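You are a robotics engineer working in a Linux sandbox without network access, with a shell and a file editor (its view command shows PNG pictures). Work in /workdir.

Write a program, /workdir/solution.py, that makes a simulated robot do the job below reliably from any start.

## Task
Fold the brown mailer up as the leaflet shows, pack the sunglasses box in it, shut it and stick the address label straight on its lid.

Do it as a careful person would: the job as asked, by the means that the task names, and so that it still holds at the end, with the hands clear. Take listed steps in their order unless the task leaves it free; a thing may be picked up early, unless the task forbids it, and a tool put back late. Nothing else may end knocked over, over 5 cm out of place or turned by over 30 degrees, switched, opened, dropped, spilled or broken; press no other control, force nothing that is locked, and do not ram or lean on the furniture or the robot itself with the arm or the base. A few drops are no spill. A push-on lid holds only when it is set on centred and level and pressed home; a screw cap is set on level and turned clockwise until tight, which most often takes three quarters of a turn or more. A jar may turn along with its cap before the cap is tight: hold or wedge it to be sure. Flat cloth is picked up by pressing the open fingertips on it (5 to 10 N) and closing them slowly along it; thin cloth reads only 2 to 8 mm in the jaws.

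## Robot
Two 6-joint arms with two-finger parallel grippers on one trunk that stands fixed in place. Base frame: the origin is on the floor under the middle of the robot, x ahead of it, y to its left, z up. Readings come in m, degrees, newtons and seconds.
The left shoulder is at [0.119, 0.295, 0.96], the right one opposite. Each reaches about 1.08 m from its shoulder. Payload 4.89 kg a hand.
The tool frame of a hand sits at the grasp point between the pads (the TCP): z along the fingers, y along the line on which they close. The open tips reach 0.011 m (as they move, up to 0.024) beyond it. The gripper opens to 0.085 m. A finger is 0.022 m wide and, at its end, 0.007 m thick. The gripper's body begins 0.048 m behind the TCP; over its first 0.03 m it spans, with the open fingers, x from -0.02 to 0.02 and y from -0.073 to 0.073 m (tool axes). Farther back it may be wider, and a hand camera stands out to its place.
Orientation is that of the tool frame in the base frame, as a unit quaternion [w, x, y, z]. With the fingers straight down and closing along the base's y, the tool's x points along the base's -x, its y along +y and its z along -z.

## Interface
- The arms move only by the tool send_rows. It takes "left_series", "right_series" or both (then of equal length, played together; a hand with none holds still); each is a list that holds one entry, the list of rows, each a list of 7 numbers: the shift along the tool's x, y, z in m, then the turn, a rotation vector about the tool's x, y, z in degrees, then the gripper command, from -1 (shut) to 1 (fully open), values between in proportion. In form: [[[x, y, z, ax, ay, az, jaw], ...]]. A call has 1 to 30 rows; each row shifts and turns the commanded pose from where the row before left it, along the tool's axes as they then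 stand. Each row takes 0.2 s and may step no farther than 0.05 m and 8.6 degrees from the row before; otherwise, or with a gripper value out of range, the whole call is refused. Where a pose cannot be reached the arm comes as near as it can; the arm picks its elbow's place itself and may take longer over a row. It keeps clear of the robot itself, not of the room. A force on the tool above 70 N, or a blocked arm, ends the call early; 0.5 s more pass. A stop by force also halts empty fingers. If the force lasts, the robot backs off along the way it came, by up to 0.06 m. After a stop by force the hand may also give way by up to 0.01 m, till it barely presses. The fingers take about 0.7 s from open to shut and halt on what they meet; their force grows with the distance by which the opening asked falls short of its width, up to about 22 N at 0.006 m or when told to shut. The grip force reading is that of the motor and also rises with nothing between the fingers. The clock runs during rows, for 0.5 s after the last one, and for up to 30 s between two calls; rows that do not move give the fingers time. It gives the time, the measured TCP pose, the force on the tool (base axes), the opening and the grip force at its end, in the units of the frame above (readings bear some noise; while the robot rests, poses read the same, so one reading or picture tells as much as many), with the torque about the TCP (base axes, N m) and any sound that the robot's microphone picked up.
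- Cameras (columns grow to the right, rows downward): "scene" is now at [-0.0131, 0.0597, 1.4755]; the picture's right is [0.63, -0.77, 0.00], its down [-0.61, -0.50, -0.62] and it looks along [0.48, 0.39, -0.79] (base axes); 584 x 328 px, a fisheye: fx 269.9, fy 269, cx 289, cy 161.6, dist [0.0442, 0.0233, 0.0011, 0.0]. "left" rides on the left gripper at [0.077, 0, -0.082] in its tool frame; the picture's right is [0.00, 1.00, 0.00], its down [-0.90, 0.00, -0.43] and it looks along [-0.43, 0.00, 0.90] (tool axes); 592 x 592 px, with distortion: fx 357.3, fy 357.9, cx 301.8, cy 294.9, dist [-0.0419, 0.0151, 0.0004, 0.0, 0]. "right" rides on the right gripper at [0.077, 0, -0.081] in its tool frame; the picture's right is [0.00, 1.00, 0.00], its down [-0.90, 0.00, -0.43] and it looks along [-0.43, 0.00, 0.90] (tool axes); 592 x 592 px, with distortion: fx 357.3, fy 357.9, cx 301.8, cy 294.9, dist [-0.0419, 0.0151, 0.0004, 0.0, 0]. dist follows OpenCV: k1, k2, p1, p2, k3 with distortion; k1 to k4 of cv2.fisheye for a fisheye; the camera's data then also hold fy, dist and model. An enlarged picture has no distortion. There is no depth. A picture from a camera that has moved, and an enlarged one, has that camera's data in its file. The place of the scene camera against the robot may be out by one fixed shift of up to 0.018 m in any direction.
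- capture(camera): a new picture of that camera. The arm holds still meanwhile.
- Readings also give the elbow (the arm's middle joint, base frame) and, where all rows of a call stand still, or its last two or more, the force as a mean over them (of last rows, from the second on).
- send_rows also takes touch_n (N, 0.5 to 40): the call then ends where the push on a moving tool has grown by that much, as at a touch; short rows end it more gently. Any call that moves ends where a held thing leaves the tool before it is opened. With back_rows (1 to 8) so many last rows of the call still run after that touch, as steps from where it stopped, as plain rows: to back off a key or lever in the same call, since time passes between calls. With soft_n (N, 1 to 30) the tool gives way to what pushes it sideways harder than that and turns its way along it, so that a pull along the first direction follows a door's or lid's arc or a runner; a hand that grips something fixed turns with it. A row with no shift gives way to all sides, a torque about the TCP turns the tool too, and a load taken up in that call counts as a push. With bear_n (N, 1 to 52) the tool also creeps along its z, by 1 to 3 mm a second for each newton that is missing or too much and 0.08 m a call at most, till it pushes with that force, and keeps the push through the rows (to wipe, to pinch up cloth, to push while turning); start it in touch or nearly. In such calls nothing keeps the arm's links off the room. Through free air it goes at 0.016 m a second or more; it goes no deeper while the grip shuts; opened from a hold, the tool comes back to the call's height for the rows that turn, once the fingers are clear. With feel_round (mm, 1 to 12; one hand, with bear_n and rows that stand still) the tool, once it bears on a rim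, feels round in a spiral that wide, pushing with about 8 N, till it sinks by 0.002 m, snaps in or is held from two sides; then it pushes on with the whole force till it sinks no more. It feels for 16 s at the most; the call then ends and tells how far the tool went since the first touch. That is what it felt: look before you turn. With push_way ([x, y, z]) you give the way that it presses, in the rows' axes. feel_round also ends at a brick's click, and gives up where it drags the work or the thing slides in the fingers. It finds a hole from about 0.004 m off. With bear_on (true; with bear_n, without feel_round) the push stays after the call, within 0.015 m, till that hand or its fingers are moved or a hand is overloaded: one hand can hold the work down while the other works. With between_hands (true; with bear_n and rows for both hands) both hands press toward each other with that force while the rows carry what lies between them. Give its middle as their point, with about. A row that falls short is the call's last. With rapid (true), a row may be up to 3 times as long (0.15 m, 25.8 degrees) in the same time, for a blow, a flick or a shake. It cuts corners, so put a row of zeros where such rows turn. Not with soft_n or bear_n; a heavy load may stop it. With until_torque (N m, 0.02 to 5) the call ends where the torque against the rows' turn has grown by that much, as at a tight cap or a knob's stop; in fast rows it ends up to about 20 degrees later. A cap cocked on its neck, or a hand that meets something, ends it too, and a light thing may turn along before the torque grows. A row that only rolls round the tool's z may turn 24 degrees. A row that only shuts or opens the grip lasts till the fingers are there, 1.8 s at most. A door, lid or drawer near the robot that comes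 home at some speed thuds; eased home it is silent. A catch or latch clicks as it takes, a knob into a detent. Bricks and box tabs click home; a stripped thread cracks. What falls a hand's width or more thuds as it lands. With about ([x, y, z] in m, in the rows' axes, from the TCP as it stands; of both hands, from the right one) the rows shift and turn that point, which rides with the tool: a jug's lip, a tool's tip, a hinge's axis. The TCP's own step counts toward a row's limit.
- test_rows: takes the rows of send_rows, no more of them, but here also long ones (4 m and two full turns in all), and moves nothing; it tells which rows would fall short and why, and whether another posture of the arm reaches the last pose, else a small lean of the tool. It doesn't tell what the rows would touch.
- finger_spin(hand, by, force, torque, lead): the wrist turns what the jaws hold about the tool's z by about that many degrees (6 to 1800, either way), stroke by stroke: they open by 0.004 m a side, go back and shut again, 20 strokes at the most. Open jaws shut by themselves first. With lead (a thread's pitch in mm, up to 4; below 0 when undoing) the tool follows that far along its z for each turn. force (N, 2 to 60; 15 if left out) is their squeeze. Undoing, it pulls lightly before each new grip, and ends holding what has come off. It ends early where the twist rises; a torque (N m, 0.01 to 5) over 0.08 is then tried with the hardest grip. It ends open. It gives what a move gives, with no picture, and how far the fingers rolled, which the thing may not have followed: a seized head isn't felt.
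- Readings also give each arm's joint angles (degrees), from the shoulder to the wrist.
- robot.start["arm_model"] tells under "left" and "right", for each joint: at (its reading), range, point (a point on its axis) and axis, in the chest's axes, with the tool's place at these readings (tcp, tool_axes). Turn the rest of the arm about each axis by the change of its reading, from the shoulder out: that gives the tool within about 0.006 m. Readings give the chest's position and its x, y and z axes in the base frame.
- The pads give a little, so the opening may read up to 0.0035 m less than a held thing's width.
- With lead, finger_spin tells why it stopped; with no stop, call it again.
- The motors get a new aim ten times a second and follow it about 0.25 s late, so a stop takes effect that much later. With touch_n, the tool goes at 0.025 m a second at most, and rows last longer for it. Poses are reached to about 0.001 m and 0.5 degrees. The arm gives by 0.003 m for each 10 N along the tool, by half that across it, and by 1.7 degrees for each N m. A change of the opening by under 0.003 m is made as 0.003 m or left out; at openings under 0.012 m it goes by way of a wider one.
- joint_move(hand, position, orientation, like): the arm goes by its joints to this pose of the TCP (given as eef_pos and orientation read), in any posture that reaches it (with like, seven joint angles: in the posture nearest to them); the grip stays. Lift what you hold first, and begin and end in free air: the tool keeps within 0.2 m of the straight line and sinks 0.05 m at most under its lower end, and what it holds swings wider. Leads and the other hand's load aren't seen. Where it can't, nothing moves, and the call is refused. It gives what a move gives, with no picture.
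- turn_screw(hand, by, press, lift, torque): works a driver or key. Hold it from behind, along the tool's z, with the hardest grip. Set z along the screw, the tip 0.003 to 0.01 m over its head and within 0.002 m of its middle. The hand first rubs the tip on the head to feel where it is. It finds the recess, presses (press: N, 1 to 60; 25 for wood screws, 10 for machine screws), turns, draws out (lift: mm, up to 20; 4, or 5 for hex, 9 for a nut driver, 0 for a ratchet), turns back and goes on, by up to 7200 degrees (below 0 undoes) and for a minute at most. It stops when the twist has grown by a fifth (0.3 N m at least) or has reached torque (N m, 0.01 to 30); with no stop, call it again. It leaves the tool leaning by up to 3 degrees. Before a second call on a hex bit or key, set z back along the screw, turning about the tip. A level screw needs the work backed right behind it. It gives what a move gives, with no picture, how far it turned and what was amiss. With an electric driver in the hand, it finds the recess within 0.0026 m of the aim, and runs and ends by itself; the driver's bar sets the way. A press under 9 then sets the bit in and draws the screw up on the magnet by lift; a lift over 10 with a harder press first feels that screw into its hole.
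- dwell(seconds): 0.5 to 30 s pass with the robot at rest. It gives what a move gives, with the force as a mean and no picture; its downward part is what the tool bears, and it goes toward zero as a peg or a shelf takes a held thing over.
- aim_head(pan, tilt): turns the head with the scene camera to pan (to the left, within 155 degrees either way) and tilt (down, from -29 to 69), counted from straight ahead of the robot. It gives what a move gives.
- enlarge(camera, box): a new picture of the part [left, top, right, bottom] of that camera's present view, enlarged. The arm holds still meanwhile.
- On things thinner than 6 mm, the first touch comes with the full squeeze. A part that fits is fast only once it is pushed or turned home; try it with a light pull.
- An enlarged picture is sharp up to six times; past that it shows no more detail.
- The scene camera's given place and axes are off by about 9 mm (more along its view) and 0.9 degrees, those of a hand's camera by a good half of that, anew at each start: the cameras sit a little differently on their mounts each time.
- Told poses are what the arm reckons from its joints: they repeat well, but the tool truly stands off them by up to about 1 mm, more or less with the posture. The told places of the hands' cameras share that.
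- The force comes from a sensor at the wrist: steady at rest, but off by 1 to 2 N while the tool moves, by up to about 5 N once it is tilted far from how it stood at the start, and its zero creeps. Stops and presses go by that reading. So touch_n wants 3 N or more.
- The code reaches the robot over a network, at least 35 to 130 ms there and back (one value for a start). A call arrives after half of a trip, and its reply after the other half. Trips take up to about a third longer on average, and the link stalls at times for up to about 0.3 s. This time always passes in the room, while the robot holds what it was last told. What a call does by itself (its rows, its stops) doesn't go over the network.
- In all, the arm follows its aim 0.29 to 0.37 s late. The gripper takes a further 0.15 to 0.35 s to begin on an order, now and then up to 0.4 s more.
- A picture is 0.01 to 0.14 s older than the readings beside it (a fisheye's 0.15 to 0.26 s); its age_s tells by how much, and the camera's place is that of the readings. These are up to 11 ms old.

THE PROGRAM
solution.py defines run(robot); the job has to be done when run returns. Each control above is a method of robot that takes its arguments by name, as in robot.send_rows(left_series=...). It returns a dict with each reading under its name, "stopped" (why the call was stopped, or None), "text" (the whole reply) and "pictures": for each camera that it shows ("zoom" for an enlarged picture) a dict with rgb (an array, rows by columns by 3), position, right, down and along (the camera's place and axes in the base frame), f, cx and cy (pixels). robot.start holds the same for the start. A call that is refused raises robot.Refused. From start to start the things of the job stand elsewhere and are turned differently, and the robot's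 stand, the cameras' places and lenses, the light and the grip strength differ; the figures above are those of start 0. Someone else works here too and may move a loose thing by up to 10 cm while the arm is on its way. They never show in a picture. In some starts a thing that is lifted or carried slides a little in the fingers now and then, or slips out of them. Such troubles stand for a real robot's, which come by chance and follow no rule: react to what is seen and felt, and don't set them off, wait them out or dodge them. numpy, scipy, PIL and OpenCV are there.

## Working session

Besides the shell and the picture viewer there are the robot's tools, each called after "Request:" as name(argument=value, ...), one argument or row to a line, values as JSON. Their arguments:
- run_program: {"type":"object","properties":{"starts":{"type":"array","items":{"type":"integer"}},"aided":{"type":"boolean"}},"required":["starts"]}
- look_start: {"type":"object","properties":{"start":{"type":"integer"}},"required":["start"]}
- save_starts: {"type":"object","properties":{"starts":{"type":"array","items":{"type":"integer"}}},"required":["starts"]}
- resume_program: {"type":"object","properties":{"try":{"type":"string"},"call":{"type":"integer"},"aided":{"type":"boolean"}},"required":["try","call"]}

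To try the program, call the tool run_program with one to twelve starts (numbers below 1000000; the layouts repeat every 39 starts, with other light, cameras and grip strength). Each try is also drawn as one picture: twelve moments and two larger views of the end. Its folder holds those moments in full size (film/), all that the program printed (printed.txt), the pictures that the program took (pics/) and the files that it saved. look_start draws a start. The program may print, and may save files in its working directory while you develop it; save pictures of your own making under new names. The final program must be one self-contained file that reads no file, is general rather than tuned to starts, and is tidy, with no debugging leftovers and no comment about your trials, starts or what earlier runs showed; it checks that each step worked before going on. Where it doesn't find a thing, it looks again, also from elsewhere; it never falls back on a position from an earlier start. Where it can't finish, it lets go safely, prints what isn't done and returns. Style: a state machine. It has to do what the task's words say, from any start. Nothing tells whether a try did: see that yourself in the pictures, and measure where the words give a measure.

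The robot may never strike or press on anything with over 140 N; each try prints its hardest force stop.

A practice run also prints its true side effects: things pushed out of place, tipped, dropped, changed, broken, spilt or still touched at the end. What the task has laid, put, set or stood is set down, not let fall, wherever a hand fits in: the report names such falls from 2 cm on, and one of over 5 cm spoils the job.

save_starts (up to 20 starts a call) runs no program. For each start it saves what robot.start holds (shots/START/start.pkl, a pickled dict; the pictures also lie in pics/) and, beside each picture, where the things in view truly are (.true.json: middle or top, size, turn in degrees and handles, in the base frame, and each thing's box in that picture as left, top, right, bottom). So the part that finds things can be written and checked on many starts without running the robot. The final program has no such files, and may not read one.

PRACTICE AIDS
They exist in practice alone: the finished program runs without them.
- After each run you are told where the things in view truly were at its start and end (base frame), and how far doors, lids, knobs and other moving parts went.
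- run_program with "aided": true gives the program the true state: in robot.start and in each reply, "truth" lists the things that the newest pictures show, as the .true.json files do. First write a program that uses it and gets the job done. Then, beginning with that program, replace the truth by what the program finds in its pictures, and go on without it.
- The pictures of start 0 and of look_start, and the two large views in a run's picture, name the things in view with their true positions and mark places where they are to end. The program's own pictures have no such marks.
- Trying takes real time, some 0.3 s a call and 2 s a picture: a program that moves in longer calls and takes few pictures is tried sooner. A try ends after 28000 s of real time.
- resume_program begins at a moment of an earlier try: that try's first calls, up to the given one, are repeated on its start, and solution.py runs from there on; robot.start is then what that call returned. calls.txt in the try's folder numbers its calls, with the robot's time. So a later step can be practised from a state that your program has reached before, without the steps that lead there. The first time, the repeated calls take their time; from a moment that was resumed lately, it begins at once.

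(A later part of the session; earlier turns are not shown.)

Request:
run_program(
  starts=[235245,847884,688005,179808,732464,413284,874106,404447,677185,165974,184063,744682],
)

```text
start 235245: the program ran to its end; ended at 860 s after 479 calls; force stops 0; side effects: none; picture: runs/090_start235245/film.png
truly, at the start (base frame, m): brown mailer middle [0.693, 0.417, 0.741], turned 37.0 degrees; sunglasses box middle [0.811, 0.137, 0.758], turned 71.0 degrees; brown mailer inside top [0.691, 0.42, 0.743], turned 37.0 degrees; address label middle [0.923, 0.31, 0.815], turned -33.0 degrees; left sport temple middle [0.507, 0.717, 0.816], turned -45.0 degrees; side shield middle [0.455, 0.657, 0.772], turned -45.0 degrees; ear grip middle [0.403, 0.605, 0.764], turned -45.0 degrees; right sport temple middle [0.454, 0.77, 0.816], turned -45.0 degrees; side shield middle [0.394, 0.718, 0.772], turned -45.0 degrees; brown mailer tuck flap middle [0.536, 0.63, 0.741], turned to -0.0 degrees (shut 90.0, open 0.0); ear grip middle [0.342, 0.666, 0.764], turned -45.0 degrees; brow pad middle [0.354, 0.556, 0.754], turned -45.0 degrees; brown mailer left lid wing middle [0.497, 0.496, 0.741], turned to 0.0 degrees (shut 90.0, open 0.0); brown mailer lid middle [0.587, 0.561, 0.741], turned to -0.0 degrees (shut 90.0, open 0.0); brow pad middle [0.293, 0.617, 0.754], turned -45.0 degrees; brown mailer left back ear middle [0.543, 0.417, 0.741], turned to 0.0 degrees (shut 90.0, open 0.0)
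truly, at the end (base frame, m): brown mailer middle [0.608, 0.393, 0.741], turned -93.0 degrees; sunglasses box middle [0.616, 0.391, 0.761], turned 87.0 degrees; brown mailer inside top [0.612, 0.393, 0.743], turned -93.0 degrees; address label middle [0.611, 0.378, 0.804], turned -94.0 degrees; brown mailer lid middle [0.609, 0.393, 0.802], turned to 91.5 degrees (shut 90.0, open 0.0); brown mailer right wall top middle [0.603, 0.298, 0.804], turned to 90.8 degrees (shut 90.0, open 0.0); brown mailer left wall top middle [0.613, 0.488, 0.805], turned to 90.0 degrees (shut 90.0, open 0.0); brown mailer front wall middle [0.549, 0.397, 0.773], turned to 89.4 degrees (shut 90.0, open 0.0); brown mailer tuck flap middle [0.552, 0.396, 0.772], turned to 88.1 degrees (shut 90.0, open 0.0); brown mailer right lid wing middle [0.604, 0.306, 0.779], turned to 90.4 degrees (shut 90.0, open 0.0); brown mailer right front ear middle [0.57, 0.3, 0.772], turned to 89.5 degrees (shut 90.0, open 0.0); brown mailer right inner wall middle [0.603, 0.302, 0.773], turned to 88.6 degrees (shut 90.0, open 0.0); brown mailer right outer wall middle [0.602, 0.295, 0.773], turned to 89.6 degrees (shut 90.0, open 0.0); brown mailer left lid wing middle [0.614, 0.48, 0.779], turned to 90.5 degrees (shut 90.0, open 0.0); brown mailer left front ear middle [0.58, 0.49, 0.772], turned to 89.5 degrees (shut 90.0, open 0.0); brown mailer back wall middle [0.666, 0.39, 0.773], turned to 90.7 degrees (shut 90.0, open 0.0)
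truly, parts that move: brown mailer tuck flap turns from 90 (shut) to 0 (open) degrees: -0 at the start, -0 to 121.8 on the way, 88.1 at the end; brown mailer left lid wing turns from 90 (shut) to 0 (open) degrees: 0 at the start, 0 to 158.5 on the way, 90.5 at the end; brown mailer lid turns from 90 (shut) to 0 (open) degrees: -0 at the start, -0.9 to 91.5 on the way, 91.5 at the end; brown mailer left back ear turns from 90 (shut) to 0 (open) degrees: 0 at the start, -73.6 to 157.5 on the way, 89.5 at the end; brown mailer back wall turns from 90 (shut) to 0 (open) degrees: -0 at the start, -0.7 to 160.8 on the way, 90.7 at the end; brown mailer left outer wall turns from 90 (shut) to 0 (open) degrees: -0 at the start, -0 to 90.4 on the way, 89.6 at the end; brown mailer right back ear turns from 90 (shut) to 0 (open) degrees: 0 at the start, -73.6 to 156.8 on the way, 89.5 at the end; brown mailer left wall top turns from 90 (shut) to 0 (open) degrees: 0 at the start, 0 to 98.7 on the way, 90 at the end
The label lies 0.1 degrees from straight.
The mailer is folded, packed, shut and labelled.

start 847884: the program ran to its end; ended at 753 s after 409 calls; force stops 0; side effects: none; picture: runs/090_start847884/film.png
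truly, at the start (base frame, m): brown mailer middle [0.62, 0.316, 0.741], turned -49.0 degrees; sunglasses box middle [0.831, 0.063, 0.758], turned 150.0 degrees; brown mailer inside top [0.623, 0.318, 0.743], turned -49.0 degrees; address label middle [0.977, 0.18, 0.815], turned -28.0 degrees; brown mailer left outer wall middle [0.534, 0.413, 0.741], turned to -0.0 degrees (shut 90.0, open 0.0); brown mailer left wall top middle [0.511, 0.439, 0.741], turned to 0.0 degrees (shut 90.0, open 0.0); brown mailer left front ear middle [0.473, 0.347, 0.741], turned to -0.0 degrees (shut 90.0, open 0.0); brown mailer left inner wall middle [0.488, 0.465, 0.741], turned to 0.0 degrees (shut 90.0, open 0.0); brown mailer left back ear middle [0.607, 0.465, 0.741], turned to 0.0 degrees (shut 90.0, open 0.0); brown mailer front wall middle [0.552, 0.256, 0.741], turned to 0.0 degrees (shut 90.0, open 0.0); brown mailer back wall middle [0.688, 0.376, 0.741], turned to -0.0 degrees (shut 90.0, open 0.0); ear grip middle [0.438, 0.57, 0.764], turned -45.0 degrees; brow pad middle [0.389, 0.52, 0.754], turned -45.0 degrees; side shield middle [0.49, 0.622, 0.772], turned -45.0 degrees; brown mailer left lid wing middle [0.682, 0.517, 0.741], turned to 0.0 degrees (shut 90.0, open 0.0); left sport temple middle [0.543, 0.682, 0.816], turned -45.0 degrees
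truly, at the end (base frame, m): brown mailer middle [0.639, 0.357, 0.741], turned -96.0 degrees; sunglasses box middle [0.65, 0.356, 0.761], turned -96.0 degrees; brown mailer inside top [0.643, 0.357, 0.743], turned -96.0 degrees; address label middle [0.64, 0.342, 0.804], turned -96.0 degrees; brown mailer lid middle [0.64, 0.357, 0.802], turned to 91.5 degrees (shut 90.0, open 0.0); brown mailer right wall top middle [0.63, 0.263, 0.805], turned to 90.0 degrees (shut 90.0, open 0.0); brown mailer front wall middle [0.58, 0.363, 0.773], turned to 89.4 degrees (shut 90.0, open 0.0); brown mailer left wall top middle [0.649, 0.452, 0.804], turned to 92.8 degrees (shut 90.0, open 0.0); brown mailer tuck flap middle [0.584, 0.363, 0.772], turned to 88.1 degrees (shut 90.0, open 0.0); brown mailer right lid wing middle [0.632, 0.272, 0.779], turned to 92.4 degrees (shut 90.0, open 0.0); brown mailer right front ear middle [0.597, 0.266, 0.772], turned to 89.5 degrees (shut 90.0, open 0.0); brown mailer right inner wall middle [0.63, 0.267, 0.774], turned to 89.4 degrees (shut 90.0, open 0.0); brown mailer right outer wall middle [0.63, 0.259, 0.773], turned to 89.6 degrees (shut 90.0, open 0.0); brown mailer left lid wing middle [0.649, 0.444, 0.779], turned to 90.8 degrees (shut 90.0, open 0.0); brown mailer left front ear middle [0.616, 0.455, 0.772], turned to 89.5 degrees (shut 90.0, open 0.0); brown mailer back wall middle [0.698, 0.352, 0.773], turned to 90.8 degrees (shut 90.0, open 0.0)
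truly, parts that move: brown mailer left outer wall turns from 90 (shut) to 0 (open) degrees: -0 at the start, -0 to 90.4 on the way, 89.6 at the end; brown mailer left wall top turns from 90 (shut) to 0 (open) degrees: 0 at the start, 0 to 98.8 on the way, 92.8 at the end; brown mailer left front ear turns from 90 (shut) to 0 (open) degrees: -0 at the start, -0 to 160.2 on the way, 89.5 at the end; brown mailer left inner wall turns from 90 (shut) to 0 (open) degrees: 0 at the start, 0 to 99.6 on the way, 86.5 at the end; brown mailer left back ear turns from 90 (shut) to 0 (open) degrees: 0 at the start, -73.7 to 155.4 on the way, 89.5 at the end; brown mailer front wall turns from 90 (shut) to 0 (open) degrees: 0 at the start, -1.3 to 133.6 on the way, 89.4 at the end; brown mailer back wall turns from 90 (shut) to 0 (open) degrees: -0 at the start, -0.7 to 161 on the way, 90.8 at the end; brown mailer left lid wing turns from 90 (shut) to 0 (open) degrees: 0 at the start, 0 to 154.7 on the way, 90.8 at the end
The label lies 0.1 degrees from straight.
The mailer is folded, packed, shut and labelled.

start 688005: the program ran to its end; ended at 785 s after 420 calls; force stops 0; side effects: none; picture: runs/090_start688005/film.png
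truly, at the start (base frame, m): brown mailer middle [0.593, 0.406, 0.741], turned -64.0 degrees; sunglasses box middle [0.808, 0.131, 0.758], turned 151.0 degrees; brown mailer inside top [0.596, 0.408, 0.743], turned -64.0 degrees; address label middle [0.896, 0.236, 0.815], turned -10.0 degrees; brown mailer left outer wall middle [0.537, 0.523, 0.741], turned to -0.0 degrees (shut 90.0, open 0.0); brown mailer left wall top middle [0.522, 0.555, 0.741], turned to 0.0 degrees (shut 90.0, open 0.0); brown mailer left front ear middle [0.46, 0.477, 0.741], turned to -0.0 degrees (shut 90.0, open 0.0); brown mailer left inner wall middle [0.507, 0.586, 0.741], turned to 0.0 degrees (shut 90.0, open 0.0); brown mailer left back ear middle [0.621, 0.554, 0.741], turned to 0.0 degrees (shut 90.0, open 0.0); left sport temple middle [0.507, 0.717, 0.816], turned -45.0 degrees; side shield middle [0.455, 0.657, 0.772], turned -45.0 degrees; ear grip middle [0.403, 0.605, 0.764], turned -45.0 degrees; brown mailer front wall middle [0.511, 0.367, 0.741], turned to 0.0 degrees (shut 90.0, open 0.0); brown mailer back wall middle [0.674, 0.445, 0.741], turned to -0.0 degrees (shut 90.0, open 0.0); brow pad middle [0.354, 0.556, 0.754], turned -45.0 degrees; brown mailer left lid wing middle [0.708, 0.583, 0.741], turned to 0.0 degrees (shut 90.0, open 0.0)
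truly, at the end (base frame, m): brown mailer middle [0.612, 0.391, 0.741], turned -93.0 degrees; sunglasses box middle [0.621, 0.389, 0.761], turned -92.0 degrees; brown mailer inside top [0.616, 0.391, 0.743], turned -93.0 degrees; address label middle [0.616, 0.377, 0.804], turned -93.0 degrees; brown mailer lid middle [0.613, 0.391, 0.802], turned to 91.5 degrees (shut 90.0, open 0.0); brown mailer right wall top middle [0.608, 0.296, 0.805], turned to 88.6 degrees (shut 90.0, open 0.0); brown mailer left wall top middle [0.616, 0.487, 0.805], turned to 90.3 degrees (shut 90.0, open 0.0); brown mailer front wall middle [0.553, 0.394, 0.773], turned to 89.4 degrees (shut 90.0, open 0.0); brown mailer tuck flap middle [0.556, 0.394, 0.772], turned to 88.1 degrees (shut 90.0, open 0.0); brown mailer right lid wing middle [0.609, 0.305, 0.779], turned to 92.5 degrees (shut 90.0, open 0.0); brown mailer right front ear middle [0.575, 0.298, 0.772], turned to 89.5 degrees (shut 90.0, open 0.0); brown mailer right inner wall middle [0.608, 0.3, 0.774], turned to 90.7 degrees (shut 90.0, open 0.0); brown mailer right outer wall middle [0.607, 0.293, 0.773], turned to 89.6 degrees (shut 90.0, open 0.0); brown mailer left lid wing middle [0.617, 0.478, 0.779], turned to 91.7 degrees (shut 90.0, open 0.0); brown mailer back wall middle [0.671, 0.389, 0.773], turned to 90.8 degrees (shut 90.0, open 0.0); brown mailer left front ear middle [0.583, 0.488, 0.772], turned to 89.5 degrees (shut 90.0, open 0.0)
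truly, parts that move: brown mailer left outer wall turns from 90 (shut) to 0 (open) degrees: -0 at the start, -0 to 90.4 on the way, 89.6 at the end; brown mailer left wall top turns from 90 (shut) to 0 (open) degrees: 0 at the start, 0 to 98.9 on the way, 90.3 at the end; brown mailer left front ear turns from 90 (shut) to 0 (open) degrees: -0 at the start, -1.2 to 159.2 on the way, 89.5 at the end; brown mailer left inner wall turns from 90 (shut) to 0 (open) degrees: 0 at the start, 0 to 110.1 on the way, 89.1 at the end; brown mailer left back ear turns from 90 (shut) to 0 (open) degrees: 0 at the start, -73.1 to 158.1 on the way, 89.5 at the end; brown mailer front wall turns from 90 (shut) to 0 (open) degrees: 0 at the start, -1.1 to 134.9 on the way, 89.4 at the end; brown mailer back wall turns from 90 (shut) to 0 (open) degrees: -0 at the start, -0.6 to 160.7 on the way, 90.8 at the end; brown mailer left lid wing turns from 90 (shut) to 0 (open) degrees: 0 at the start, 0 to 156.3 on the way, 91.7 at the end
The label lies 0.1 degrees from straight.
The mailer is folded, packed, shut and labelled.

start 179808: the program ran to its end; ended at 770 s after 419 calls; force stops 0; side effects: none; picture: runs/090_start179808/film.png
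truly, at the start (base frame, m): brown mailer middle [0.623, -0.247, 0.741], turned -62.0 degrees; sunglasses box middle [0.627, -0.531, 0.758], turned 102.0 degrees; brown mailer inside top [0.626, -0.245, 0.743], turned -62.0 degrees; address label middle [0.791, -0.482, 0.815], turned -94.0 degrees; brown mailer left inner wall middle [0.53, -0.071, 0.742], turned to 0.0 degrees (shut 90.0, open 0.0); brown mailer left wall top middle [0.546, -0.101, 0.742], turned to 0.0 degrees (shut 90.0, open 0.0); brown mailer left outer wall middle [0.562, -0.132, 0.742], turned to 0.0 degrees (shut 90.0, open 0.0); brown mailer left front ear middle [0.487, -0.181, 0.742], turned to 0.0 degrees (shut 90.0, open 0.0); brow pad middle [0.593, 0.093, 0.754], turned -90.0 degrees; brown mailer left back ear middle [0.645, -0.098, 0.741], turned to 0.0 degrees (shut 90.0, open 0.0); ear grip middle [0.663, 0.093, 0.764], turned -90.0 degrees; brow pad middle [0.593, 0.179, 0.754], turned -90.0 degrees; brown mailer front wall middle [0.543, -0.289, 0.741], turned to 0.0 degrees (shut 90.0, open 0.0); brown mailer left lid wing middle [0.731, -0.065, 0.742], turned to 0.0 degrees (shut 90.0, open 0.0); ear grip middle [0.663, 0.179, 0.764], turned -90.0 degrees; side shield middle [0.736, 0.093, 0.772], turned -90.0 degrees
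truly, at the end (base frame, m): brown mailer middle [0.656, -0.212, 0.741], turned -70.0 degrees; sunglasses box middle [0.665, -0.208, 0.761], turned 110.0 degrees; address label middle [0.664, -0.226, 0.804], turned -71.0 degrees; brown mailer lid middle [0.657, -0.212, 0.802], turned to 91.5 degrees (shut 90.0, open 0.0); brown mailer right wall top middle [0.688, -0.302, 0.805], turned to 89.7 degrees (shut 90.0, open 0.0); brown mailer front wall middle [0.6, -0.232, 0.773], turned to 89.4 degrees (shut 90.0, open 0.0); brown mailer left wall top middle [0.624, -0.123, 0.804], turned to 92.7 degrees (shut 90.0, open 0.0); brown mailer tuck flap middle [0.603, -0.231, 0.772], turned to 88.1 degrees (shut 90.0, open 0.0); brown mailer right lid wing middle [0.686, -0.293, 0.779], turned to 92.4 degrees (shut 90.0, open 0.0); brown mailer right front ear middle [0.657, -0.313, 0.772], turned to 89.5 degrees (shut 90.0, open 0.0); brown mailer right inner wall middle [0.687, -0.298, 0.774], turned to 89.6 degrees (shut 90.0, open 0.0); brown mailer right outer wall middle [0.689, -0.305, 0.773], turned to 89.6 degrees (shut 90.0, open 0.0); brown mailer left lid wing middle [0.628, -0.13, 0.779], turned to 91.4 degrees (shut 90.0, open 0.0); brown mailer left front ear middle [0.593, -0.134, 0.772], turned to 89.6 degrees (shut 90.0, open 0.0); brown mailer back wall middle [0.712, -0.193, 0.773], turned to 90.8 degrees (shut 90.0, open 0.0); brown mailer left inner wall middle [0.626, -0.126, 0.773], turned to 86.6 degrees (shut 90.0, open 0.0)
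truly, parts that move: brown mailer left inner wall turns from 90 (shut) to 0 (open) degrees: 0 at the start, 0 to 110.4 on the way, 86.6 at the end; brown mailer left wall top turns from 90 (shut) to 0 (open) degrees: 0 at the start, -0.3 to 98.8 on the way, 92.7 at the end; brown mailer left outer wall turns from 90 (shut) to 0 (open) degrees: 0 at the start, 0 to 90.4 on the way, 89.6 at the end; brown mailer left front ear turns from 90 (shut) to 0 (open) degrees: 0 at the start, -1.3 to 161 on the way, 89.6 at the end; brown mailer left back ear turns from 90 (shut) to 0 (open) degrees: 0 at the start, -74 to 156.4 on the way, 89.5 at the end; brown mailer front wall turns from 90 (shut) to 0 (open) degrees: 0 at the start, -1.3 to 134.9 on the way, 89.4 at the end; brown mailer left lid wing turns from 90 (shut) to 0 (open) degrees: 0 at the start, 0 to 155.8 on the way, 91.4 at the end; brown mailer right front ear turns from 90 (shut) to 0 (open) degrees: -0 at the start, -1.3 to 159.8 on the way, 89.5 at the end
The label lies 1.0 degrees from straight.
The mailer is folded, packed, shut and labelled.

start 732464: the program ran to its end; ended at 803 s after 433 calls; force stops 0; side effects: none; picture: runs/090_start732464/film.png
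truly, at the start (base frame, m): brown mailer middle [0.68, 0.354, 0.741], turned -67.0 degrees; sunglasses box middle [0.941, 0.113, 0.758], turned -26.0 degrees; brown mailer inside top [0.684, 0.356, 0.743], turned -67.0 degrees; address label middle [0.99, 0.264, 0.815], turned -74.0 degrees; brown mailer left front ear middle [0.55, 0.43, 0.741], turned to -0.0 degrees (shut 90.0, open 0.0); ear grip middle [0.474, 0.535, 0.764], turned -45.0 degrees; brown mailer left outer wall middle [0.628, 0.474, 0.741], turned to -0.0 degrees (shut 90.0, open 0.0); side shield middle [0.526, 0.587, 0.772], turned -45.0 degrees; left sport temple middle [0.578, 0.647, 0.816], turned -45.0 degrees; brown mailer left wall top middle [0.615, 0.506, 0.741], turned to 0.0 degrees (shut 90.0, open 0.0); brow pad middle [0.424, 0.485, 0.754], turned -45.0 degrees; brown mailer front wall middle [0.597, 0.318, 0.741], turned to 0.0 degrees (shut 90.0, open 0.0); brown mailer left inner wall middle [0.601, 0.537, 0.741], turned to 0.0 degrees (shut 90.0, open 0.0); brown mailer left back ear middle [0.714, 0.501, 0.741], turned to 0.0 degrees (shut 90.0, open 0.0); ear grip middle [0.413, 0.595, 0.764], turned -45.0 degrees; right sport temple middle [0.525, 0.699, 0.816], turned -45.0 degrees
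truly, at the end (base frame, m): brown mailer middle [0.683, 0.321, 0.741], turned -100.0 degrees; brown mailer inside top [0.687, 0.32, 0.743], turned -100.0 degrees; address label middle [0.684, 0.305, 0.804], turned -100.0 degrees; brown mailer lid middle [0.684, 0.321, 0.802], turned to 91.5 degrees (shut 90.0, open 0.0); brown mailer right wall top middle [0.667, 0.227, 0.805], turned to 88.5 degrees (shut 90.0, open 0.0); brown mailer left wall top middle [0.699, 0.415, 0.804], turned to 90.5 degrees (shut 90.0, open 0.0); brown mailer front wall middle [0.624, 0.331, 0.773], turned to 89.4 degrees (shut 90.0, open 0.0); brown mailer tuck flap middle [0.628, 0.33, 0.772], turned to 88.1 degrees (shut 90.0, open 0.0); brown mailer right lid wing middle [0.67, 0.236, 0.779], turned to 92.0 degrees (shut 90.0, open 0.0); brown mailer right front ear middle [0.635, 0.233, 0.772], turned to 89.5 degrees (shut 90.0, open 0.0); brown mailer right inner wall middle [0.668, 0.231, 0.774], turned to 90.9 degrees (shut 90.0, open 0.0); brown mailer right outer wall middle [0.666, 0.224, 0.773], turned to 89.6 degrees (shut 90.0, open 0.0); brown mailer left lid wing middle [0.698, 0.406, 0.779], turned to 92.2 degrees (shut 90.0, open 0.0); brown mailer back wall middle [0.741, 0.311, 0.773], turned to 90.8 degrees (shut 90.0, open 0.0); brown mailer left front ear middle [0.666, 0.42, 0.772], turned to 89.5 degrees (shut 90.0, open 0.0); brown mailer left inner wall middle [0.698, 0.411, 0.773], turned to 88.8 degrees (shut 90.0, open 0.0)
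truly, parts that move: brown mailer left front ear turns from 90 (shut) to 0 (open) degrees: -0 at the start, -1 to 159.4 on the way, 89.5 at the end; brown mailer left outer wall turns from 90 (shut) to 0 (open) degrees: -0 at the start, -0 to 90.4 on the way, 89.6 at the end; brown mailer left wall top turns from 90 (shut) to 0 (open) degrees: 0 at the start, 0 to 98.9 on the way, 90.5 at the end; brown mailer front wall turns from 90 (shut) to 0 (open) degrees: 0 at the start, -1.2 to 134.7 on the way, 89.4 at the end; brown mailer left inner wall turns from 90 (shut) to 0 (open) degrees: 0 at the start, 0 to 110.1 on the way, 88.8 at the end; brown mailer left back ear turns from 90 (shut) to 0 (open) degrees: 0 at the start, -73.7 to 157.3 on the way, 89.5 at the end; brown mailer back wall turns from 90 (shut) to 0 (open) degrees: -0 at the start, -0.7 to 161 on the way, 90.8 at the end; brown mailer lid turns from 90 (shut) to 0 (open) degrees: -0 at the start, -1 to 91.5 on the way, 91.5 at the end
The label lies 0.2 degrees from straight.
The mailer is folded, packed, shut and labelled.

start 413284: the program ran to its end; ended at 858 s after 508 calls; force stops 0; side effects: none; picture: runs/090_start413284/film.png
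truly, at the start (base frame, m): brown mailer middle [0.642, 0.358, 0.741], turned 13.0 degrees; sunglasses box middle [0.814, 0.152, 0.758], turned -90.0 degrees; brown mailer inside top [0.641, 0.361, 0.743], turned 13.0 degrees; address label middle [0.954, 0.288, 0.815], turned -8.0 degrees; left sport temple middle [0.507, 0.717, 0.816], turned -45.0 degrees; side shield middle [0.455, 0.657, 0.772], turned -45.0 degrees; ear grip middle [0.403, 0.605, 0.764], turned -45.0 degrees; right sport temple middle [0.454, 0.77, 0.816], turned -45.0 degrees; brown mailer left lid wing middle [0.494, 0.508, 0.741], turned to 0.0 degrees (shut 90.0, open 0.0); brow pad middle [0.354, 0.556, 0.754], turned -45.0 degrees; side shield middle [0.394, 0.718, 0.772], turned -45.0 degrees; ear grip middle [0.342, 0.666, 0.764], turned -45.0 degrees; brown mailer tuck flap middle [0.582, 0.615, 0.741], turned to -0.0 degrees (shut 90.0, open 0.0); brown mailer lid middle [0.601, 0.532, 0.741], turned to -0.0 degrees (shut 90.0, open 0.0); brown mailer left back ear middle [0.504, 0.417, 0.741], turned to 0.0 degrees (shut 90.0, open 0.0); brown mailer left front ear middle [0.544, 0.243, 0.741], turned to -0.0 degrees (shut 90.0, open 0.0)
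truly, at the end (base frame, m): brown mailer middle [0.607, 0.395, 0.741], turned -92.0 degrees; sunglasses box middle [0.614, 0.393, 0.761], turned 88.0 degrees; brown mailer inside top [0.611, 0.395, 0.743], turned -92.0 degrees; address label middle [0.609, 0.379, 0.804], turned -92.0 degrees; brown mailer lid middle [0.607, 0.395, 0.802], turned to 91.5 degrees (shut 90.0, open 0.0); brown mailer right wall top middle [0.603, 0.3, 0.805], turned to 90.0 degrees (shut 90.0, open 0.0); brown mailer front wall middle [0.547, 0.397, 0.773], turned to 89.4 degrees (shut 90.0, open 0.0); brown mailer left wall top middle [0.61, 0.49, 0.805], turned to 89.8 degrees (shut 90.0, open 0.0); brown mailer tuck flap middle [0.551, 0.397, 0.772], turned to 88.1 degrees (shut 90.0, open 0.0); brown mailer right lid wing middle [0.605, 0.309, 0.779], turned to 90.7 degrees (shut 90.0, open 0.0); brown mailer right front ear middle [0.57, 0.301, 0.772], turned to 89.5 degrees (shut 90.0, open 0.0); brown mailer right inner wall middle [0.603, 0.304, 0.774], turned to 89.4 degrees (shut 90.0, open 0.0); brown mailer right outer wall middle [0.603, 0.297, 0.773], turned to 89.6 degrees (shut 90.0, open 0.0); brown mailer left lid wing middle [0.611, 0.482, 0.779], turned to 91.4 degrees (shut 90.0, open 0.0); brown mailer left front ear middle [0.577, 0.492, 0.772], turned to 89.5 degrees (shut 90.0, open 0.0); brown mailer back wall middle [0.665, 0.393, 0.773], turned to 90.8 degrees (shut 90.0, open 0.0)
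truly, parts that move: brown mailer left lid wing turns from 90 (shut) to 0 (open) degrees: 0 at the start, 0 to 155.9 on the way, 91.4 at the end; brown mailer tuck flap turns from 90 (shut) to 0 (open) degrees: -0 at the start, -0 to 119.6 on the way, 88.1 at the end; brown mailer lid turns from 90 (shut) to 0 (open) degrees: -0 at the start, -0.9 to 91.5 on the way, 91.5 at the end; brown mailer left back ear turns from 90 (shut) to 0 (open) degrees: 0 at the start, -73.2 to 158.9 on the way, 89.5 at the end; brown mailer left front ear turns from 90 (shut) to 0 (open) degrees: -0 at the start, -0.4 to 159.8 on the way, 89.5 at the end; brown mailer back wall turns from 90 (shut) to 0 (open) degrees: -0 at the start, -0.6 to 160.8 on the way, 90.8 at the end; brown mailer left outer wall turns from 90 (shut) to 0 (open) degrees: -0 at the start, -0 to 90.4 on the way, 89.6 at the end; brown mailer right lid wing turns from 90 (shut) to 0 (open) degrees: 0 at the start, 0 to 156.7 on the way, 90.7 at the end
The label lies 0.3 degrees from straight.
The mailer is folded, packed, shut and labelled.

start 874106: the program ran to its end; ended at 778 s after 421 calls; force stops 0; side effects: none; picture: runs/090_start874106/film.png
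truly, at the start (base frame, m): brown mailer middle [0.675, 0.346, 0.741], turned -19.0 degrees; sunglasses box middle [0.866, 0.116, 0.758], turned 12.0 degrees; brown mailer inside top [0.677, 0.35, 0.743], turned -19.0 degrees; address label middle [0.965, 0.292, 0.815], turned -56.0 degrees; ear grip middle [0.438, 0.57, 0.764], turned -45.0 degrees; brow pad middle [0.389, 0.52, 0.754], turned -45.0 degrees; side shield middle [0.49, 0.622, 0.772], turned -45.0 degrees; ear grip middle [0.378, 0.631, 0.764], turned -45.0 degrees; brown mailer left inner wall middle [0.486, 0.409, 0.741], turned to 0.0 degrees (shut 90.0, open 0.0); brow pad middle [0.328, 0.581, 0.754], turned -45.0 degrees; left sport temple middle [0.543, 0.682, 0.816], turned -45.0 degrees; brown mailer left wall top middle [0.519, 0.398, 0.741], turned to 0.0 degrees (shut 90.0, open 0.0); side shield middle [0.43, 0.683, 0.772], turned -45.0 degrees; brown mailer left outer wall middle [0.552, 0.387, 0.741], turned to -0.0 degrees (shut 90.0, open 0.0); brown mailer left back ear middle [0.589, 0.469, 0.741], turned to 0.0 degrees (shut 90.0, open 0.0); right sport temple middle [0.49, 0.735, 0.816], turned -45.0 degrees
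truly, at the end (base frame, m): brown mailer middle [0.647, 0.357, 0.741], turned -97.0 degrees; sunglasses box middle [0.656, 0.354, 0.761], turned 83.0 degrees; brown mailer inside top [0.651, 0.356, 0.743], turned -97.0 degrees; address label middle [0.65, 0.342, 0.804], turned -97.0 degrees; brown mailer lid middle [0.648, 0.357, 0.802], turned to 91.5 degrees (shut 90.0, open 0.0); brown mailer right wall top middle [0.635, 0.262, 0.805], turned to 89.3 degrees (shut 90.0, open 0.0); brown mailer left wall top middle [0.659, 0.451, 0.804], turned to 90.5 degrees (shut 90.0, open 0.0); brown mailer front wall middle [0.588, 0.364, 0.773], turned to 89.4 degrees (shut 90.0, open 0.0); brown mailer tuck flap middle [0.591, 0.364, 0.772], turned to 88.1 degrees (shut 90.0, open 0.0); brown mailer right lid wing middle [0.637, 0.271, 0.779], turned to 91.5 degrees (shut 90.0, open 0.0); brown mailer right front ear middle [0.602, 0.267, 0.772], turned to 89.5 degrees (shut 90.0, open 0.0); brown mailer right inner wall middle [0.636, 0.266, 0.774], turned to 90.1 degrees (shut 90.0, open 0.0); brown mailer right outer wall middle [0.635, 0.259, 0.773], turned to 89.6 degrees (shut 90.0, open 0.0); brown mailer left lid wing middle [0.659, 0.443, 0.779], turned to 91.0 degrees (shut 90.0, open 0.0); brown mailer left front ear middle [0.626, 0.455, 0.772], turned to 89.5 degrees (shut 90.0, open 0.0); brown mailer back wall middle [0.705, 0.349, 0.773], turned to 90.8 degrees (shut 90.0, open 0.0)
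truly, parts that move: brown mailer left inner wall turns from 90 (shut) to 0 (open) degrees: 0 at the start, 0 to 110.8 on the way, 88.9 at the end; brown mailer left wall top turns from 90 (shut) to 0 (open) degrees: 0 at the start, 0 to 98.8 on the way, 90.5 at the end; brown mailer left outer wall turns from 90 (shut) to 0 (open) degrees: -0 at the start, -0 to 90.4 on the way, 89.6 at the end; brown mailer left back ear turns from 90 (shut) to 0 (open) degrees: 0 at the start, -72.2 to 158.7 on the way, 89.5 at the end; brown mailer back wall turns from 90 (shut) to 0 (open) degrees: -0 at the start, -0.5 to 160.5 on the way, 90.8 at the end; brown mailer lid turns from 90 (shut) to 0 (open) degrees: -0 at the start, -0.9 to 91.5 on the way, 91.5 at the end; brown mailer left lid wing turns from 90 (shut) to 0 (open) degrees: 0 at the start, 0 to 155.4 on the way, 91 at the end; brown mailer front wall turns from 90 (shut) to 0 (open) degrees: 0 at the start, -1.1 to 134.4 on the way, 89.4 at the end
The label lies 0.4 degrees from straight.
The mailer is folded, packed, shut and labelled.

start 404447: the program ran to its end; ended at 876 s after 497 calls; force stops 0; side effects: none; picture: runs/090_start404447/film.png
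truly, at the start (base frame, m): brown mailer middle [0.748, 0.467, 0.741], turned 18.0 degrees; sunglasses box middle [0.774, 0.187, 0.758], turned -34.0 degrees; brown mailer inside top [0.747, 0.47, 0.743], turned 18.0 degrees; address label middle [0.897, 0.263, 0.815], turned -70.0 degrees; brow pad middle [0.389, 0.591, 0.754], turned -45.0 degrees; ear grip middle [0.438, 0.641, 0.764], turned -45.0 degrees; brow pad middle [0.328, 0.652, 0.754], turned -45.0 degrees; brown mailer left inner wall middle [0.559, 0.405, 0.741], turned to 0.0 degrees (shut 90.0, open 0.0); brown mailer left wall top middle [0.591, 0.416, 0.741], turned to 0.0 degrees (shut 90.0, open 0.0); ear grip middle [0.378, 0.701, 0.764], turned -45.0 degrees; side shield middle [0.49, 0.693, 0.772], turned -45.0 degrees; brown mailer left back ear middle [0.605, 0.514, 0.741], turned to 0.0 degrees (shut 90.0, open 0.0); brown mailer left outer wall middle [0.624, 0.427, 0.741], turned to -0.0 degrees (shut 90.0, open 0.0); brown mailer left lid wing middle [0.588, 0.604, 0.741], turned to 0.0 degrees (shut 90.0, open 0.0); side shield middle [0.43, 0.753, 0.772], turned -45.0 degrees; left sport temple middle [0.543, 0.753, 0.816], turned -45.0 degrees
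truly, at the end (base frame, m): brown mailer middle [0.649, 0.433, 0.741], turned -89.0 degrees; brown mailer inside top [0.653, 0.433, 0.743], turned -89.0 degrees; address label middle [0.652, 0.418, 0.804], turned -90.0 degrees; brown mailer lid middle [0.65, 0.433, 0.802], turned to 91.5 degrees (shut 90.0, open 0.0); brown mailer right wall top middle [0.651, 0.338, 0.805], turned to 90.2 degrees (shut 90.0, open 0.0); brown mailer left wall top middle [0.648, 0.528, 0.804], turned to 92.7 degrees (shut 90.0, open 0.0); brown mailer front wall middle [0.59, 0.432, 0.773], turned to 89.4 degrees (shut 90.0, open 0.0); brown mailer tuck flap middle [0.593, 0.432, 0.772], turned to 88.1 degrees (shut 90.0, open 0.0); brown mailer right lid wing middle [0.652, 0.346, 0.779], turned to 91.3 degrees (shut 90.0, open 0.0); brown mailer right front ear middle [0.618, 0.337, 0.772], turned to 89.5 degrees (shut 90.0, open 0.0); brown mailer right inner wall middle [0.651, 0.341, 0.773], turned to 89.2 degrees (shut 90.0, open 0.0); brown mailer right outer wall middle [0.651, 0.334, 0.773], turned to 89.6 degrees (shut 90.0, open 0.0); brown mailer left lid wing middle [0.649, 0.519, 0.779], turned to 91.2 degrees (shut 90.0, open 0.0); brown mailer left front ear middle [0.615, 0.527, 0.772], turned to 89.5 degrees (shut 90.0, open 0.0); brown mailer back wall middle [0.708, 0.434, 0.773], turned to 90.8 degrees (shut 90.0, open 0.0); brown mailer left inner wall middle [0.648, 0.524, 0.773], turned to 86.6 degrees (shut 90.0, open 0.0)
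truly, parts that move: brown mailer left inner wall turns from 90 (shut) to 0 (open) degrees: 0 at the start, 0 to 109.5 on the way, 86.6 at the end; brown mailer left wall top turns from 90 (shut) to 0 (open) degrees: 0 at the start, 0 to 98.6 on the way, 92.7 at the end; brown mailer left back ear turns from 90 (shut) to 0 (open) degrees: 0 at the start, -72.8 to 159.7 on the way, 89.5 at the end; brown mailer left outer wall turns from 90 (shut) to 0 (open) degrees: -0 at the start, -0 to 90.4 on the way, 89.6 at the end; brown mailer left lid wing turns from 90 (shut) to 0 (open) degrees: 0 at the start, 0 to 155.5 on the way, 91.2 at the end; brown mailer back wall turns from 90 (shut) to 0 (open) degrees: -0 at the start, -0.7 to 160.6 on the way, 90.8 at the end; brown mailer lid turns from 90 (shut) to 0 (open) degrees: -0 at the start, -0.6 to 91.5 on the way, 91.5 at the end; brown mailer tuck flap turns from 90 (shut) to 0 (open) degrees: -0 at the start, -0 to 123.6 on the way, 88.1 at the end
The label lies 0.3 degrees from straight.
The mailer is folded, packed, shut and labelled.

start 677185: the program ran to its end; ended at 795 s after 431 calls; force stops 0; side effects: none; picture: runs/090_start677185/film.png
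truly, at the start (base frame, m): brown mailer middle [0.597, -0.265, 0.741], turned -59.0 degrees; sunglasses box middle [0.586, -0.533, 0.758], turned -132.0 degrees; brown mailer inside top [0.601, -0.263, 0.743], turned -59.0 degrees; address label middle [0.73, -0.564, 0.815], turned -88.0 degrees; brown mailer left inner wall middle [0.494, -0.095, 0.741], turned to 0.0 degrees (shut 90.0, open 0.0); brown mailer left wall top middle [0.512, -0.124, 0.741], turned to 0.0 degrees (shut 90.0, open 0.0); brown mailer left outer wall middle [0.53, -0.154, 0.741], turned to -0.0 degrees (shut 90.0, open 0.0); brown mailer left front ear middle [0.458, -0.207, 0.741], turned to -0.0 degrees (shut 90.0, open 0.0); brown mailer left back ear middle [0.611, -0.115, 0.741], turned to 0.0 degrees (shut 90.0, open 0.0); brow pad middle [0.543, 0.093, 0.754], turned -90.0 degrees; ear grip middle [0.613, 0.093, 0.764], turned -90.0 degrees; brown mailer left lid wing middle [0.694, -0.077, 0.741], turned to 0.0 degrees (shut 90.0, open 0.0); brown mailer right front ear middle [0.584, -0.415, 0.741], turned to -0.0 degrees (shut 90.0, open 0.0); side shield middle [0.686, 0.093, 0.772], turned -90.0 degrees; brow pad middle [0.543, 0.179, 0.754], turned -90.0 degrees; brown mailer front wall middle [0.52, -0.312, 0.741], turned to 0.0 degrees (shut 90.0, open 0.0)
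truly, at the end (base frame, m): brown mailer middle [0.606, -0.208, 0.741], turned -67.0 degrees; sunglasses box middle [0.613, -0.204, 0.761], turned -67.0 degrees; brown mailer inside top [0.609, -0.207, 0.743], turned -67.0 degrees; address label middle [0.612, -0.222, 0.804], turned -68.0 degrees; brown mailer lid middle [0.606, -0.208, 0.802], turned to 91.5 degrees (shut 90.0, open 0.0); brown mailer right wall top middle [0.643, -0.296, 0.804], turned to 92.8 degrees (shut 90.0, open 0.0); brown mailer front wall middle [0.551, -0.232, 0.773], turned to 89.4 degrees (shut 90.0, open 0.0); brown mailer left wall top middle [0.568, -0.121, 0.804], turned to 92.1 degrees (shut 90.0, open 0.0); brown mailer tuck flap middle [0.554, -0.231, 0.772], turned to 88.1 degrees (shut 90.0, open 0.0); brown mailer right lid wing middle [0.64, -0.287, 0.779], turned to 94.0 degrees (shut 90.0, open 0.0); brown mailer right front ear middle [0.613, -0.309, 0.772], turned to 89.5 degrees (shut 90.0, open 0.0); brown mailer right inner wall middle [0.642, -0.293, 0.773], turned to 86.5 degrees (shut 90.0, open 0.0); brown mailer right outer wall middle [0.644, -0.299, 0.773], turned to 89.6 degrees (shut 90.0, open 0.0); brown mailer left lid wing middle [0.573, -0.129, 0.779], turned to 91.6 degrees (shut 90.0, open 0.0); brown mailer left front ear middle [0.538, -0.134, 0.772], turned to 89.5 degrees (shut 90.0, open 0.0); brown mailer back wall middle [0.66, -0.186, 0.773], turned to 90.8 degrees (shut 90.0, open 0.0)
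truly, parts that move: brown mailer left inner wall turns from 90 (shut) to 0 (open) degrees: 0 at the start, 0 to 110.2 on the way, 87.2 at the end; brown mailer left wall top turns from 90 (shut) to 0 (open) degrees: 0 at the start, -0.3 to 98.9 on the way, 92.1 at the end; brown mailer left outer wall turns from 90 (shut) to 0 (open) degrees: -0 at the start, -0 to 90.4 on the way, 89.6 at the end; brown mailer left front ear turns from 90 (shut) to 0 (open) degrees: -0 at the start, -1.2 to 159 on the way, 89.5 at the end; brown mailer left back ear turns from 90 (shut) to 0 (open) degrees: 0 at the start, -73.2 to 155 on the way, 89.5 at the end; brown mailer left lid wing turns from 90 (shut) to 0 (open) degrees: 0 at the start, 0 to 156.4 on the way, 91.6 at the end; brown mailer right front ear turns from 90 (shut) to 0 (open) degrees: -0 at the start, -1.2 to 159.5 on the way, 89.5 at the end; brown mailer front wall turns from 90 (shut) to 0 (open) degrees: 0 at the start, -1.4 to 134.8 on the way, 89.4 at the end
The label lies 1.3 degrees from straight.
The mailer is folded, packed, shut and labelled.

start 165974: the program ran to its end; ended at 875 s after 490 calls; force stops 0; side effects: none; picture: runs/090_start165974/film.png
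truly, at the start (base frame, m): brown mailer middle [0.746, -0.233, 0.741], turned -29.0 degrees; sunglasses box middle [0.65, -0.51, 0.758], turned -139.0 degrees; brown mailer inside top [0.748, -0.229, 0.743], turned -29.0 degrees; address label middle [0.824, -0.534, 0.815], turned -93.0 degrees; brown mailer left inner wall middle [0.571, -0.137, 0.741], turned to 0.0 degrees (shut 90.0, open 0.0); brow pad middle [0.593, 0.093, 0.754], turned -90.0 degrees; brown mailer left wall top middle [0.601, -0.153, 0.741], turned to 0.0 degrees (shut 90.0, open 0.0); ear grip middle [0.663, 0.093, 0.764], turned -90.0 degrees; brown mailer left back ear middle [0.683, -0.096, 0.741], turned to 0.0 degrees (shut 90.0, open 0.0); brown mailer left outer wall middle [0.632, -0.17, 0.741], turned to -0.0 degrees (shut 90.0, open 0.0); brown mailer left lid wing middle [0.736, -0.022, 0.741], turned to 0.0 degrees (shut 90.0, open 0.0); side shield middle [0.736, 0.093, 0.772], turned -90.0 degrees; brow pad middle [0.593, 0.179, 0.754], turned -90.0 degrees; ear grip middle [0.663, 0.179, 0.764], turned -90.0 degrees; brown mailer left front ear middle [0.597, -0.252, 0.741], turned to -0.0 degrees (shut 90.0, open 0.0); left sport temple middle [0.816, 0.099, 0.816], turned -90.0 degrees
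truly, at the end (base frame, m): brown mailer middle [0.656, -0.207, 0.741], turned -68.0 degrees; sunglasses box middle [0.665, -0.203, 0.761], turned 112.0 degrees; brown mailer inside top [0.659, -0.206, 0.743], turned -68.0 degrees; address label middle [0.663, -0.221, 0.804], turned -69.0 degrees; brown mailer lid middle [0.656, -0.207, 0.802], turned to 91.5 degrees (shut 90.0, open 0.0); brown mailer right wall top middle [0.691, -0.296, 0.804], turned to 92.7 degrees (shut 90.0, open 0.0); brown mailer left wall top middle [0.62, -0.119, 0.804], turned to 92.6 degrees (shut 90.0, open 0.0); brown mailer front wall middle [0.601, -0.229, 0.773], turned to 89.4 degrees (shut 90.0, open 0.0); brown mailer tuck flap middle [0.603, -0.228, 0.772], turned to 88.1 degrees (shut 90.0, open 0.0); brown mailer right lid wing middle [0.689, -0.287, 0.779], turned to 92.6 degrees (shut 90.0, open 0.0); brown mailer right front ear middle [0.66, -0.308, 0.772], turned to 89.5 degrees (shut 90.0, open 0.0); brown mailer right inner wall middle [0.69, -0.292, 0.773], turned to 86.6 degrees (shut 90.0, open 0.0); brown mailer right outer wall middle [0.692, -0.299, 0.773], turned to 89.6 degrees (shut 90.0, open 0.0); brown mailer left lid wing middle [0.624, -0.126, 0.779], turned to 89.0 degrees (shut 90.0, open 0.0); brown mailer left front ear middle [0.59, -0.131, 0.772], turned to 89.5 degrees (shut 90.0, open 0.0); brown mailer back wall middle [0.71, -0.186, 0.773], turned to 90.8 degrees (shut 90.0, open 0.0)
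truly, parts that move: brown mailer left inner wall turns from 90 (shut) to 0 (open) degrees: 0 at the start, 0 to 102.3 on the way, 86.7 at the end; brown mailer left wall top turns from 90 (shut) to 0 (open) degrees: 0 at the start, -0.3 to 94 on the way, 92.6 at the end; brown mailer left back ear turns from 90 (shut) to 0 (open) degrees: 0 at the start, -73 to 154.2 on the way, 89.5 at the end; brown mailer left outer wall turns from 90 (shut) to 0 (open) degrees: -0 at the start, -0 to 90.5 on the way, 89.6 at the end; brown mailer left lid wing turns from 90 (shut) to 0 (open) degrees: 0 at the start, 0 to 156.5 on the way, 89 at the end; brown mailer left front ear turns from 90 (shut) to 0 (open) degrees: -0 at the start, -2.9 to 159.9 on the way, 89.5 at the end; brown mailer front wall turns from 90 (shut) to 0 (open) degrees: 0 at the start, -1.2 to 135.9 on the way, 89.4 at the end; brown mailer right front ear turns from 90 (shut) to 0 (open) degrees: -0 at the start, -2.9 to 161 on the way, 89.5 at the end
The label lies 1.3 degrees from straight.
The mailer is folded, packed, shut and labelled.

start 184063: the program ran to its end; ended at 860 s after 491 calls; force stops 0; side effects: none; picture: runs/090_start184063/film.png
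truly, at the start (base frame, m): brown mailer middle [0.728, 0.382, 0.741], turned 55.0 degrees; sunglasses box middle [0.817, 0.091, 0.758], turned -127.0 degrees; brown mailer inside top [0.725, 0.384, 0.743], turned 55.0 degrees; address label middle [0.919, 0.263, 0.815], turned -45.0 degrees; brown mailer tuck flap middle [0.512, 0.535, 0.741], turned to -0.0 degrees (shut 90.0, open 0.0); left sport temple middle [0.507, 0.717, 0.816], turned -45.0 degrees; brown mailer lid middle [0.582, 0.486, 0.741], turned to -0.0 degrees (shut 90.0, open 0.0); side shield middle [0.455, 0.657, 0.772], turned -45.0 degrees; ear grip middle [0.403, 0.605, 0.764], turned -45.0 degrees; brown mailer left lid wing middle [0.518, 0.396, 0.741], turned to 0.0 degrees (shut 90.0, open 0.0); brown mailer right lid wing middle [0.645, 0.576, 0.741], turned to 0.0 degrees (shut 90.0, open 0.0); brow pad middle [0.354, 0.556, 0.754], turned -45.0 degrees; brown mailer back wall middle [0.654, 0.434, 0.741], turned to -0.0 degrees (shut 90.0, open 0.0); right sport temple middle [0.454, 0.77, 0.816], turned -45.0 degrees; side shield middle [0.394, 0.718, 0.772], turned -45.0 degrees; brown mailer left back ear middle [0.586, 0.334, 0.741], turned to 0.0 degrees (shut 90.0, open 0.0)
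truly, at the end (base frame, m): brown mailer middle [0.61, 0.397, 0.741], turned -93.0 degrees; sunglasses box middle [0.619, 0.395, 0.761], turned 87.0 degrees; brown mailer inside top [0.614, 0.396, 0.743], turned -93.0 degrees; address label middle [0.612, 0.381, 0.804], turned -93.0 degrees; brown mailer lid middle [0.611, 0.397, 0.802], turned to 91.5 degrees (shut 90.0, open 0.0); brown mailer right wall top middle [0.605, 0.302, 0.804], turned to 91.6 degrees (shut 90.0, open 0.0); brown mailer left wall top middle [0.615, 0.492, 0.804], turned to 92.8 degrees (shut 90.0, open 0.0); brown mailer front wall middle [0.551, 0.4, 0.773], turned to 89.4 degrees (shut 90.0, open 0.0); brown mailer tuck flap middle [0.554, 0.399, 0.772], turned to 88.1 degrees (shut 90.0, open 0.0); brown mailer right lid wing middle [0.606, 0.311, 0.779], turned to 92.8 degrees (shut 90.0, open 0.0); brown mailer right front ear middle [0.572, 0.303, 0.772], turned to 89.5 degrees (shut 90.0, open 0.0); brown mailer right inner wall middle [0.605, 0.305, 0.773], turned to 87.7 degrees (shut 90.0, open 0.0); brown mailer right outer wall middle [0.605, 0.298, 0.773], turned to 89.6 degrees (shut 90.0, open 0.0); brown mailer left lid wing middle [0.615, 0.482, 0.779], turned to 92.8 degrees (shut 90.0, open 0.0); brown mailer left front ear middle [0.582, 0.493, 0.772], turned to 89.5 degrees (shut 90.0, open 0.0); brown mailer back wall middle [0.668, 0.394, 0.773], turned to 90.8 degrees (shut 90.0, open 0.0)
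truly, parts that move: brown mailer tuck flap turns from 90 (shut) to 0 (open) degrees: -0 at the start, -0 to 120.8 on the way, 88.1 at the end; brown mailer lid turns from 90 (shut) to 0 (open) degrees: -0 at the start, -1 to 91.5 on the way, 91.5 at the end; brown mailer left lid wing turns from 90 (shut) to 0 (open) degrees: 0 at the start, 0 to 158.5 on the way, 92.8 at the end; brown mailer right lid wing turns from 90 (shut) to 0 (open) degrees: 0 at the start, 0 to 158.5 on the way, 92.8 at the end; brown mailer back wall turns from 90 (shut) to 0 (open) degrees: -0 at the start, -0.7 to 161 on the way, 90.8 at the end; brown mailer left back ear turns from 90 (shut) to 0 (open) degrees: 0 at the start, -73.9 to 157 on the way, 89.5 at the end; brown mailer left outer wall turns from 90 (shut) to 0 (open) degrees: -0 at the start, -0 to 90.4 on the way, 89.6 at the end; brown mailer right back ear turns from 90 (shut) to 0 (open) degrees: 0 at the start, -73.9 to 154.5 on the way, 89.5 at the end
The label lies 0.1 degrees from straight.
The mailer is folded, packed, shut and labelled.

start 744682: the program ran to its end; ended at 796 s after 421 calls; force stops 0; side effects: none; picture: runs/090_start744682/film.png
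truly, at the start (base frame, m): brown mailer middle [0.66, 0.323, 0.741], turned -39.0 degrees; sunglasses box middle [0.86, 0.097, 0.758], turned -4.0 degrees; brown mailer inside top [0.663, 0.326, 0.743], turned -39.0 degrees; address label middle [0.963, 0.337, 0.815], turned -62.0 degrees; ear grip middle [0.438, 0.57, 0.764], turned -45.0 degrees; brow pad middle [0.389, 0.52, 0.754], turned -45.0 degrees; brown mailer left inner wall middle [0.505, 0.448, 0.741], turned to 0.0 degrees (shut 90.0, open 0.0); brown mailer left wall top middle [0.532, 0.427, 0.741], turned to 0.0 degrees (shut 90.0, open 0.0); side shield middle [0.49, 0.622, 0.772], turned -45.0 degrees; brown mailer left outer wall middle [0.559, 0.405, 0.741], turned to -0.0 degrees (shut 90.0, open 0.0); brown mailer left front ear middle [0.51, 0.33, 0.741], turned to -0.0 degrees (shut 90.0, open 0.0); left sport temple middle [0.543, 0.682, 0.816], turned -45.0 degrees; ear grip middle [0.378, 0.631, 0.764], turned -45.0 degrees; brow pad middle [0.328, 0.581, 0.754], turned -45.0 degrees; brown mailer left back ear middle [0.622, 0.469, 0.741], turned to 0.0 degrees (shut 90.0, open 0.0); side shield middle [0.43, 0.683, 0.772], turned -45.0 degrees
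truly, at the end (base frame, m): brown mailer middle [0.645, 0.358, 0.741], turned -95.0 degrees; sunglasses box middle [0.657, 0.357, 0.761], turned 85.0 degrees; brown mailer inside top [0.649, 0.358, 0.743], turned -95.0 degrees; address label middle [0.646, 0.343, 0.804], turned -96.0 degrees; brown mailer lid middle [0.646, 0.358, 0.802], turned to 91.5 degrees (shut 90.0, open 0.0); brown mailer right wall top middle [0.637, 0.263, 0.804], turned to 90.9 degrees (shut 90.0, open 0.0); brown mailer front wall middle [0.586, 0.364, 0.773], turned to 89.4 degrees (shut 90.0, open 0.0); brown mailer left wall top middle [0.654, 0.453, 0.804], turned to 90.8 degrees (shut 90.0, open 0.0); brown mailer tuck flap middle [0.589, 0.363, 0.772], turned to 88.1 degrees (shut 90.0, open 0.0); brown mailer right lid wing middle [0.638, 0.272, 0.779], turned to 91.7 degrees (shut 90.0, open 0.0); brown mailer right front ear middle [0.604, 0.267, 0.772], turned to 89.5 degrees (shut 90.0, open 0.0); brown mailer right inner wall middle [0.637, 0.267, 0.773], turned to 88.4 degrees (shut 90.0, open 0.0); brown mailer right outer wall middle [0.636, 0.26, 0.773], turned to 89.6 degrees (shut 90.0, open 0.0); brown mailer left lid wing middle [0.654, 0.444, 0.779], turned to 91.2 degrees (shut 90.0, open 0.0); brown mailer left front ear middle [0.621, 0.456, 0.772], turned to 89.5 degrees (shut 90.0, open 0.0); brown mailer back wall middle [0.704, 0.353, 0.773], turned to 90.8 degrees (shut 90.0, open 0.0)
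truly, parts that move: brown mailer left inner wall turns from 90 (shut) to 0 (open) degrees: 0 at the start, 0 to 110 on the way, 88.5 at the end; brown mailer left wall top turns from 90 (shut) to 0 (open) degrees: 0 at the start, 0 to 98.8 on the way, 90.8 at the end; brown mailer left outer wall turns from 90 (shut) to 0 (open) degrees: -0 at the start, -0 to 90.4 on the way, 89.6 at the end; brown mailer left front ear turns from 90 (shut) to 0 (open) degrees: -0 at the start, -0.2 to 160.9 on the way, 89.5 at the end; brown mailer left back ear turns from 90 (shut) to 0 (open) degrees: 0 at the start, -73.6 to 158.8 on the way, 89.5 at the end; brown mailer back wall turns from 90 (shut) to 0 (open) degrees: -0 at the start, -0.7 to 160.8 on the way, 90.8 at the end; brown mailer lid turns from 90 (shut) to 0 (open) degrees: -0 at the start, -0.9 to 91.5 on the way, 91.5 at the end; brown mailer left lid wing turns from 90 (shut) to 0 (open) degrees: 0 at the start, 0 to 155.6 on the way, 91.2 at the end
The label lies 0.3 degrees from straight.
The mailer is folded, packed, shut and labelled.
```

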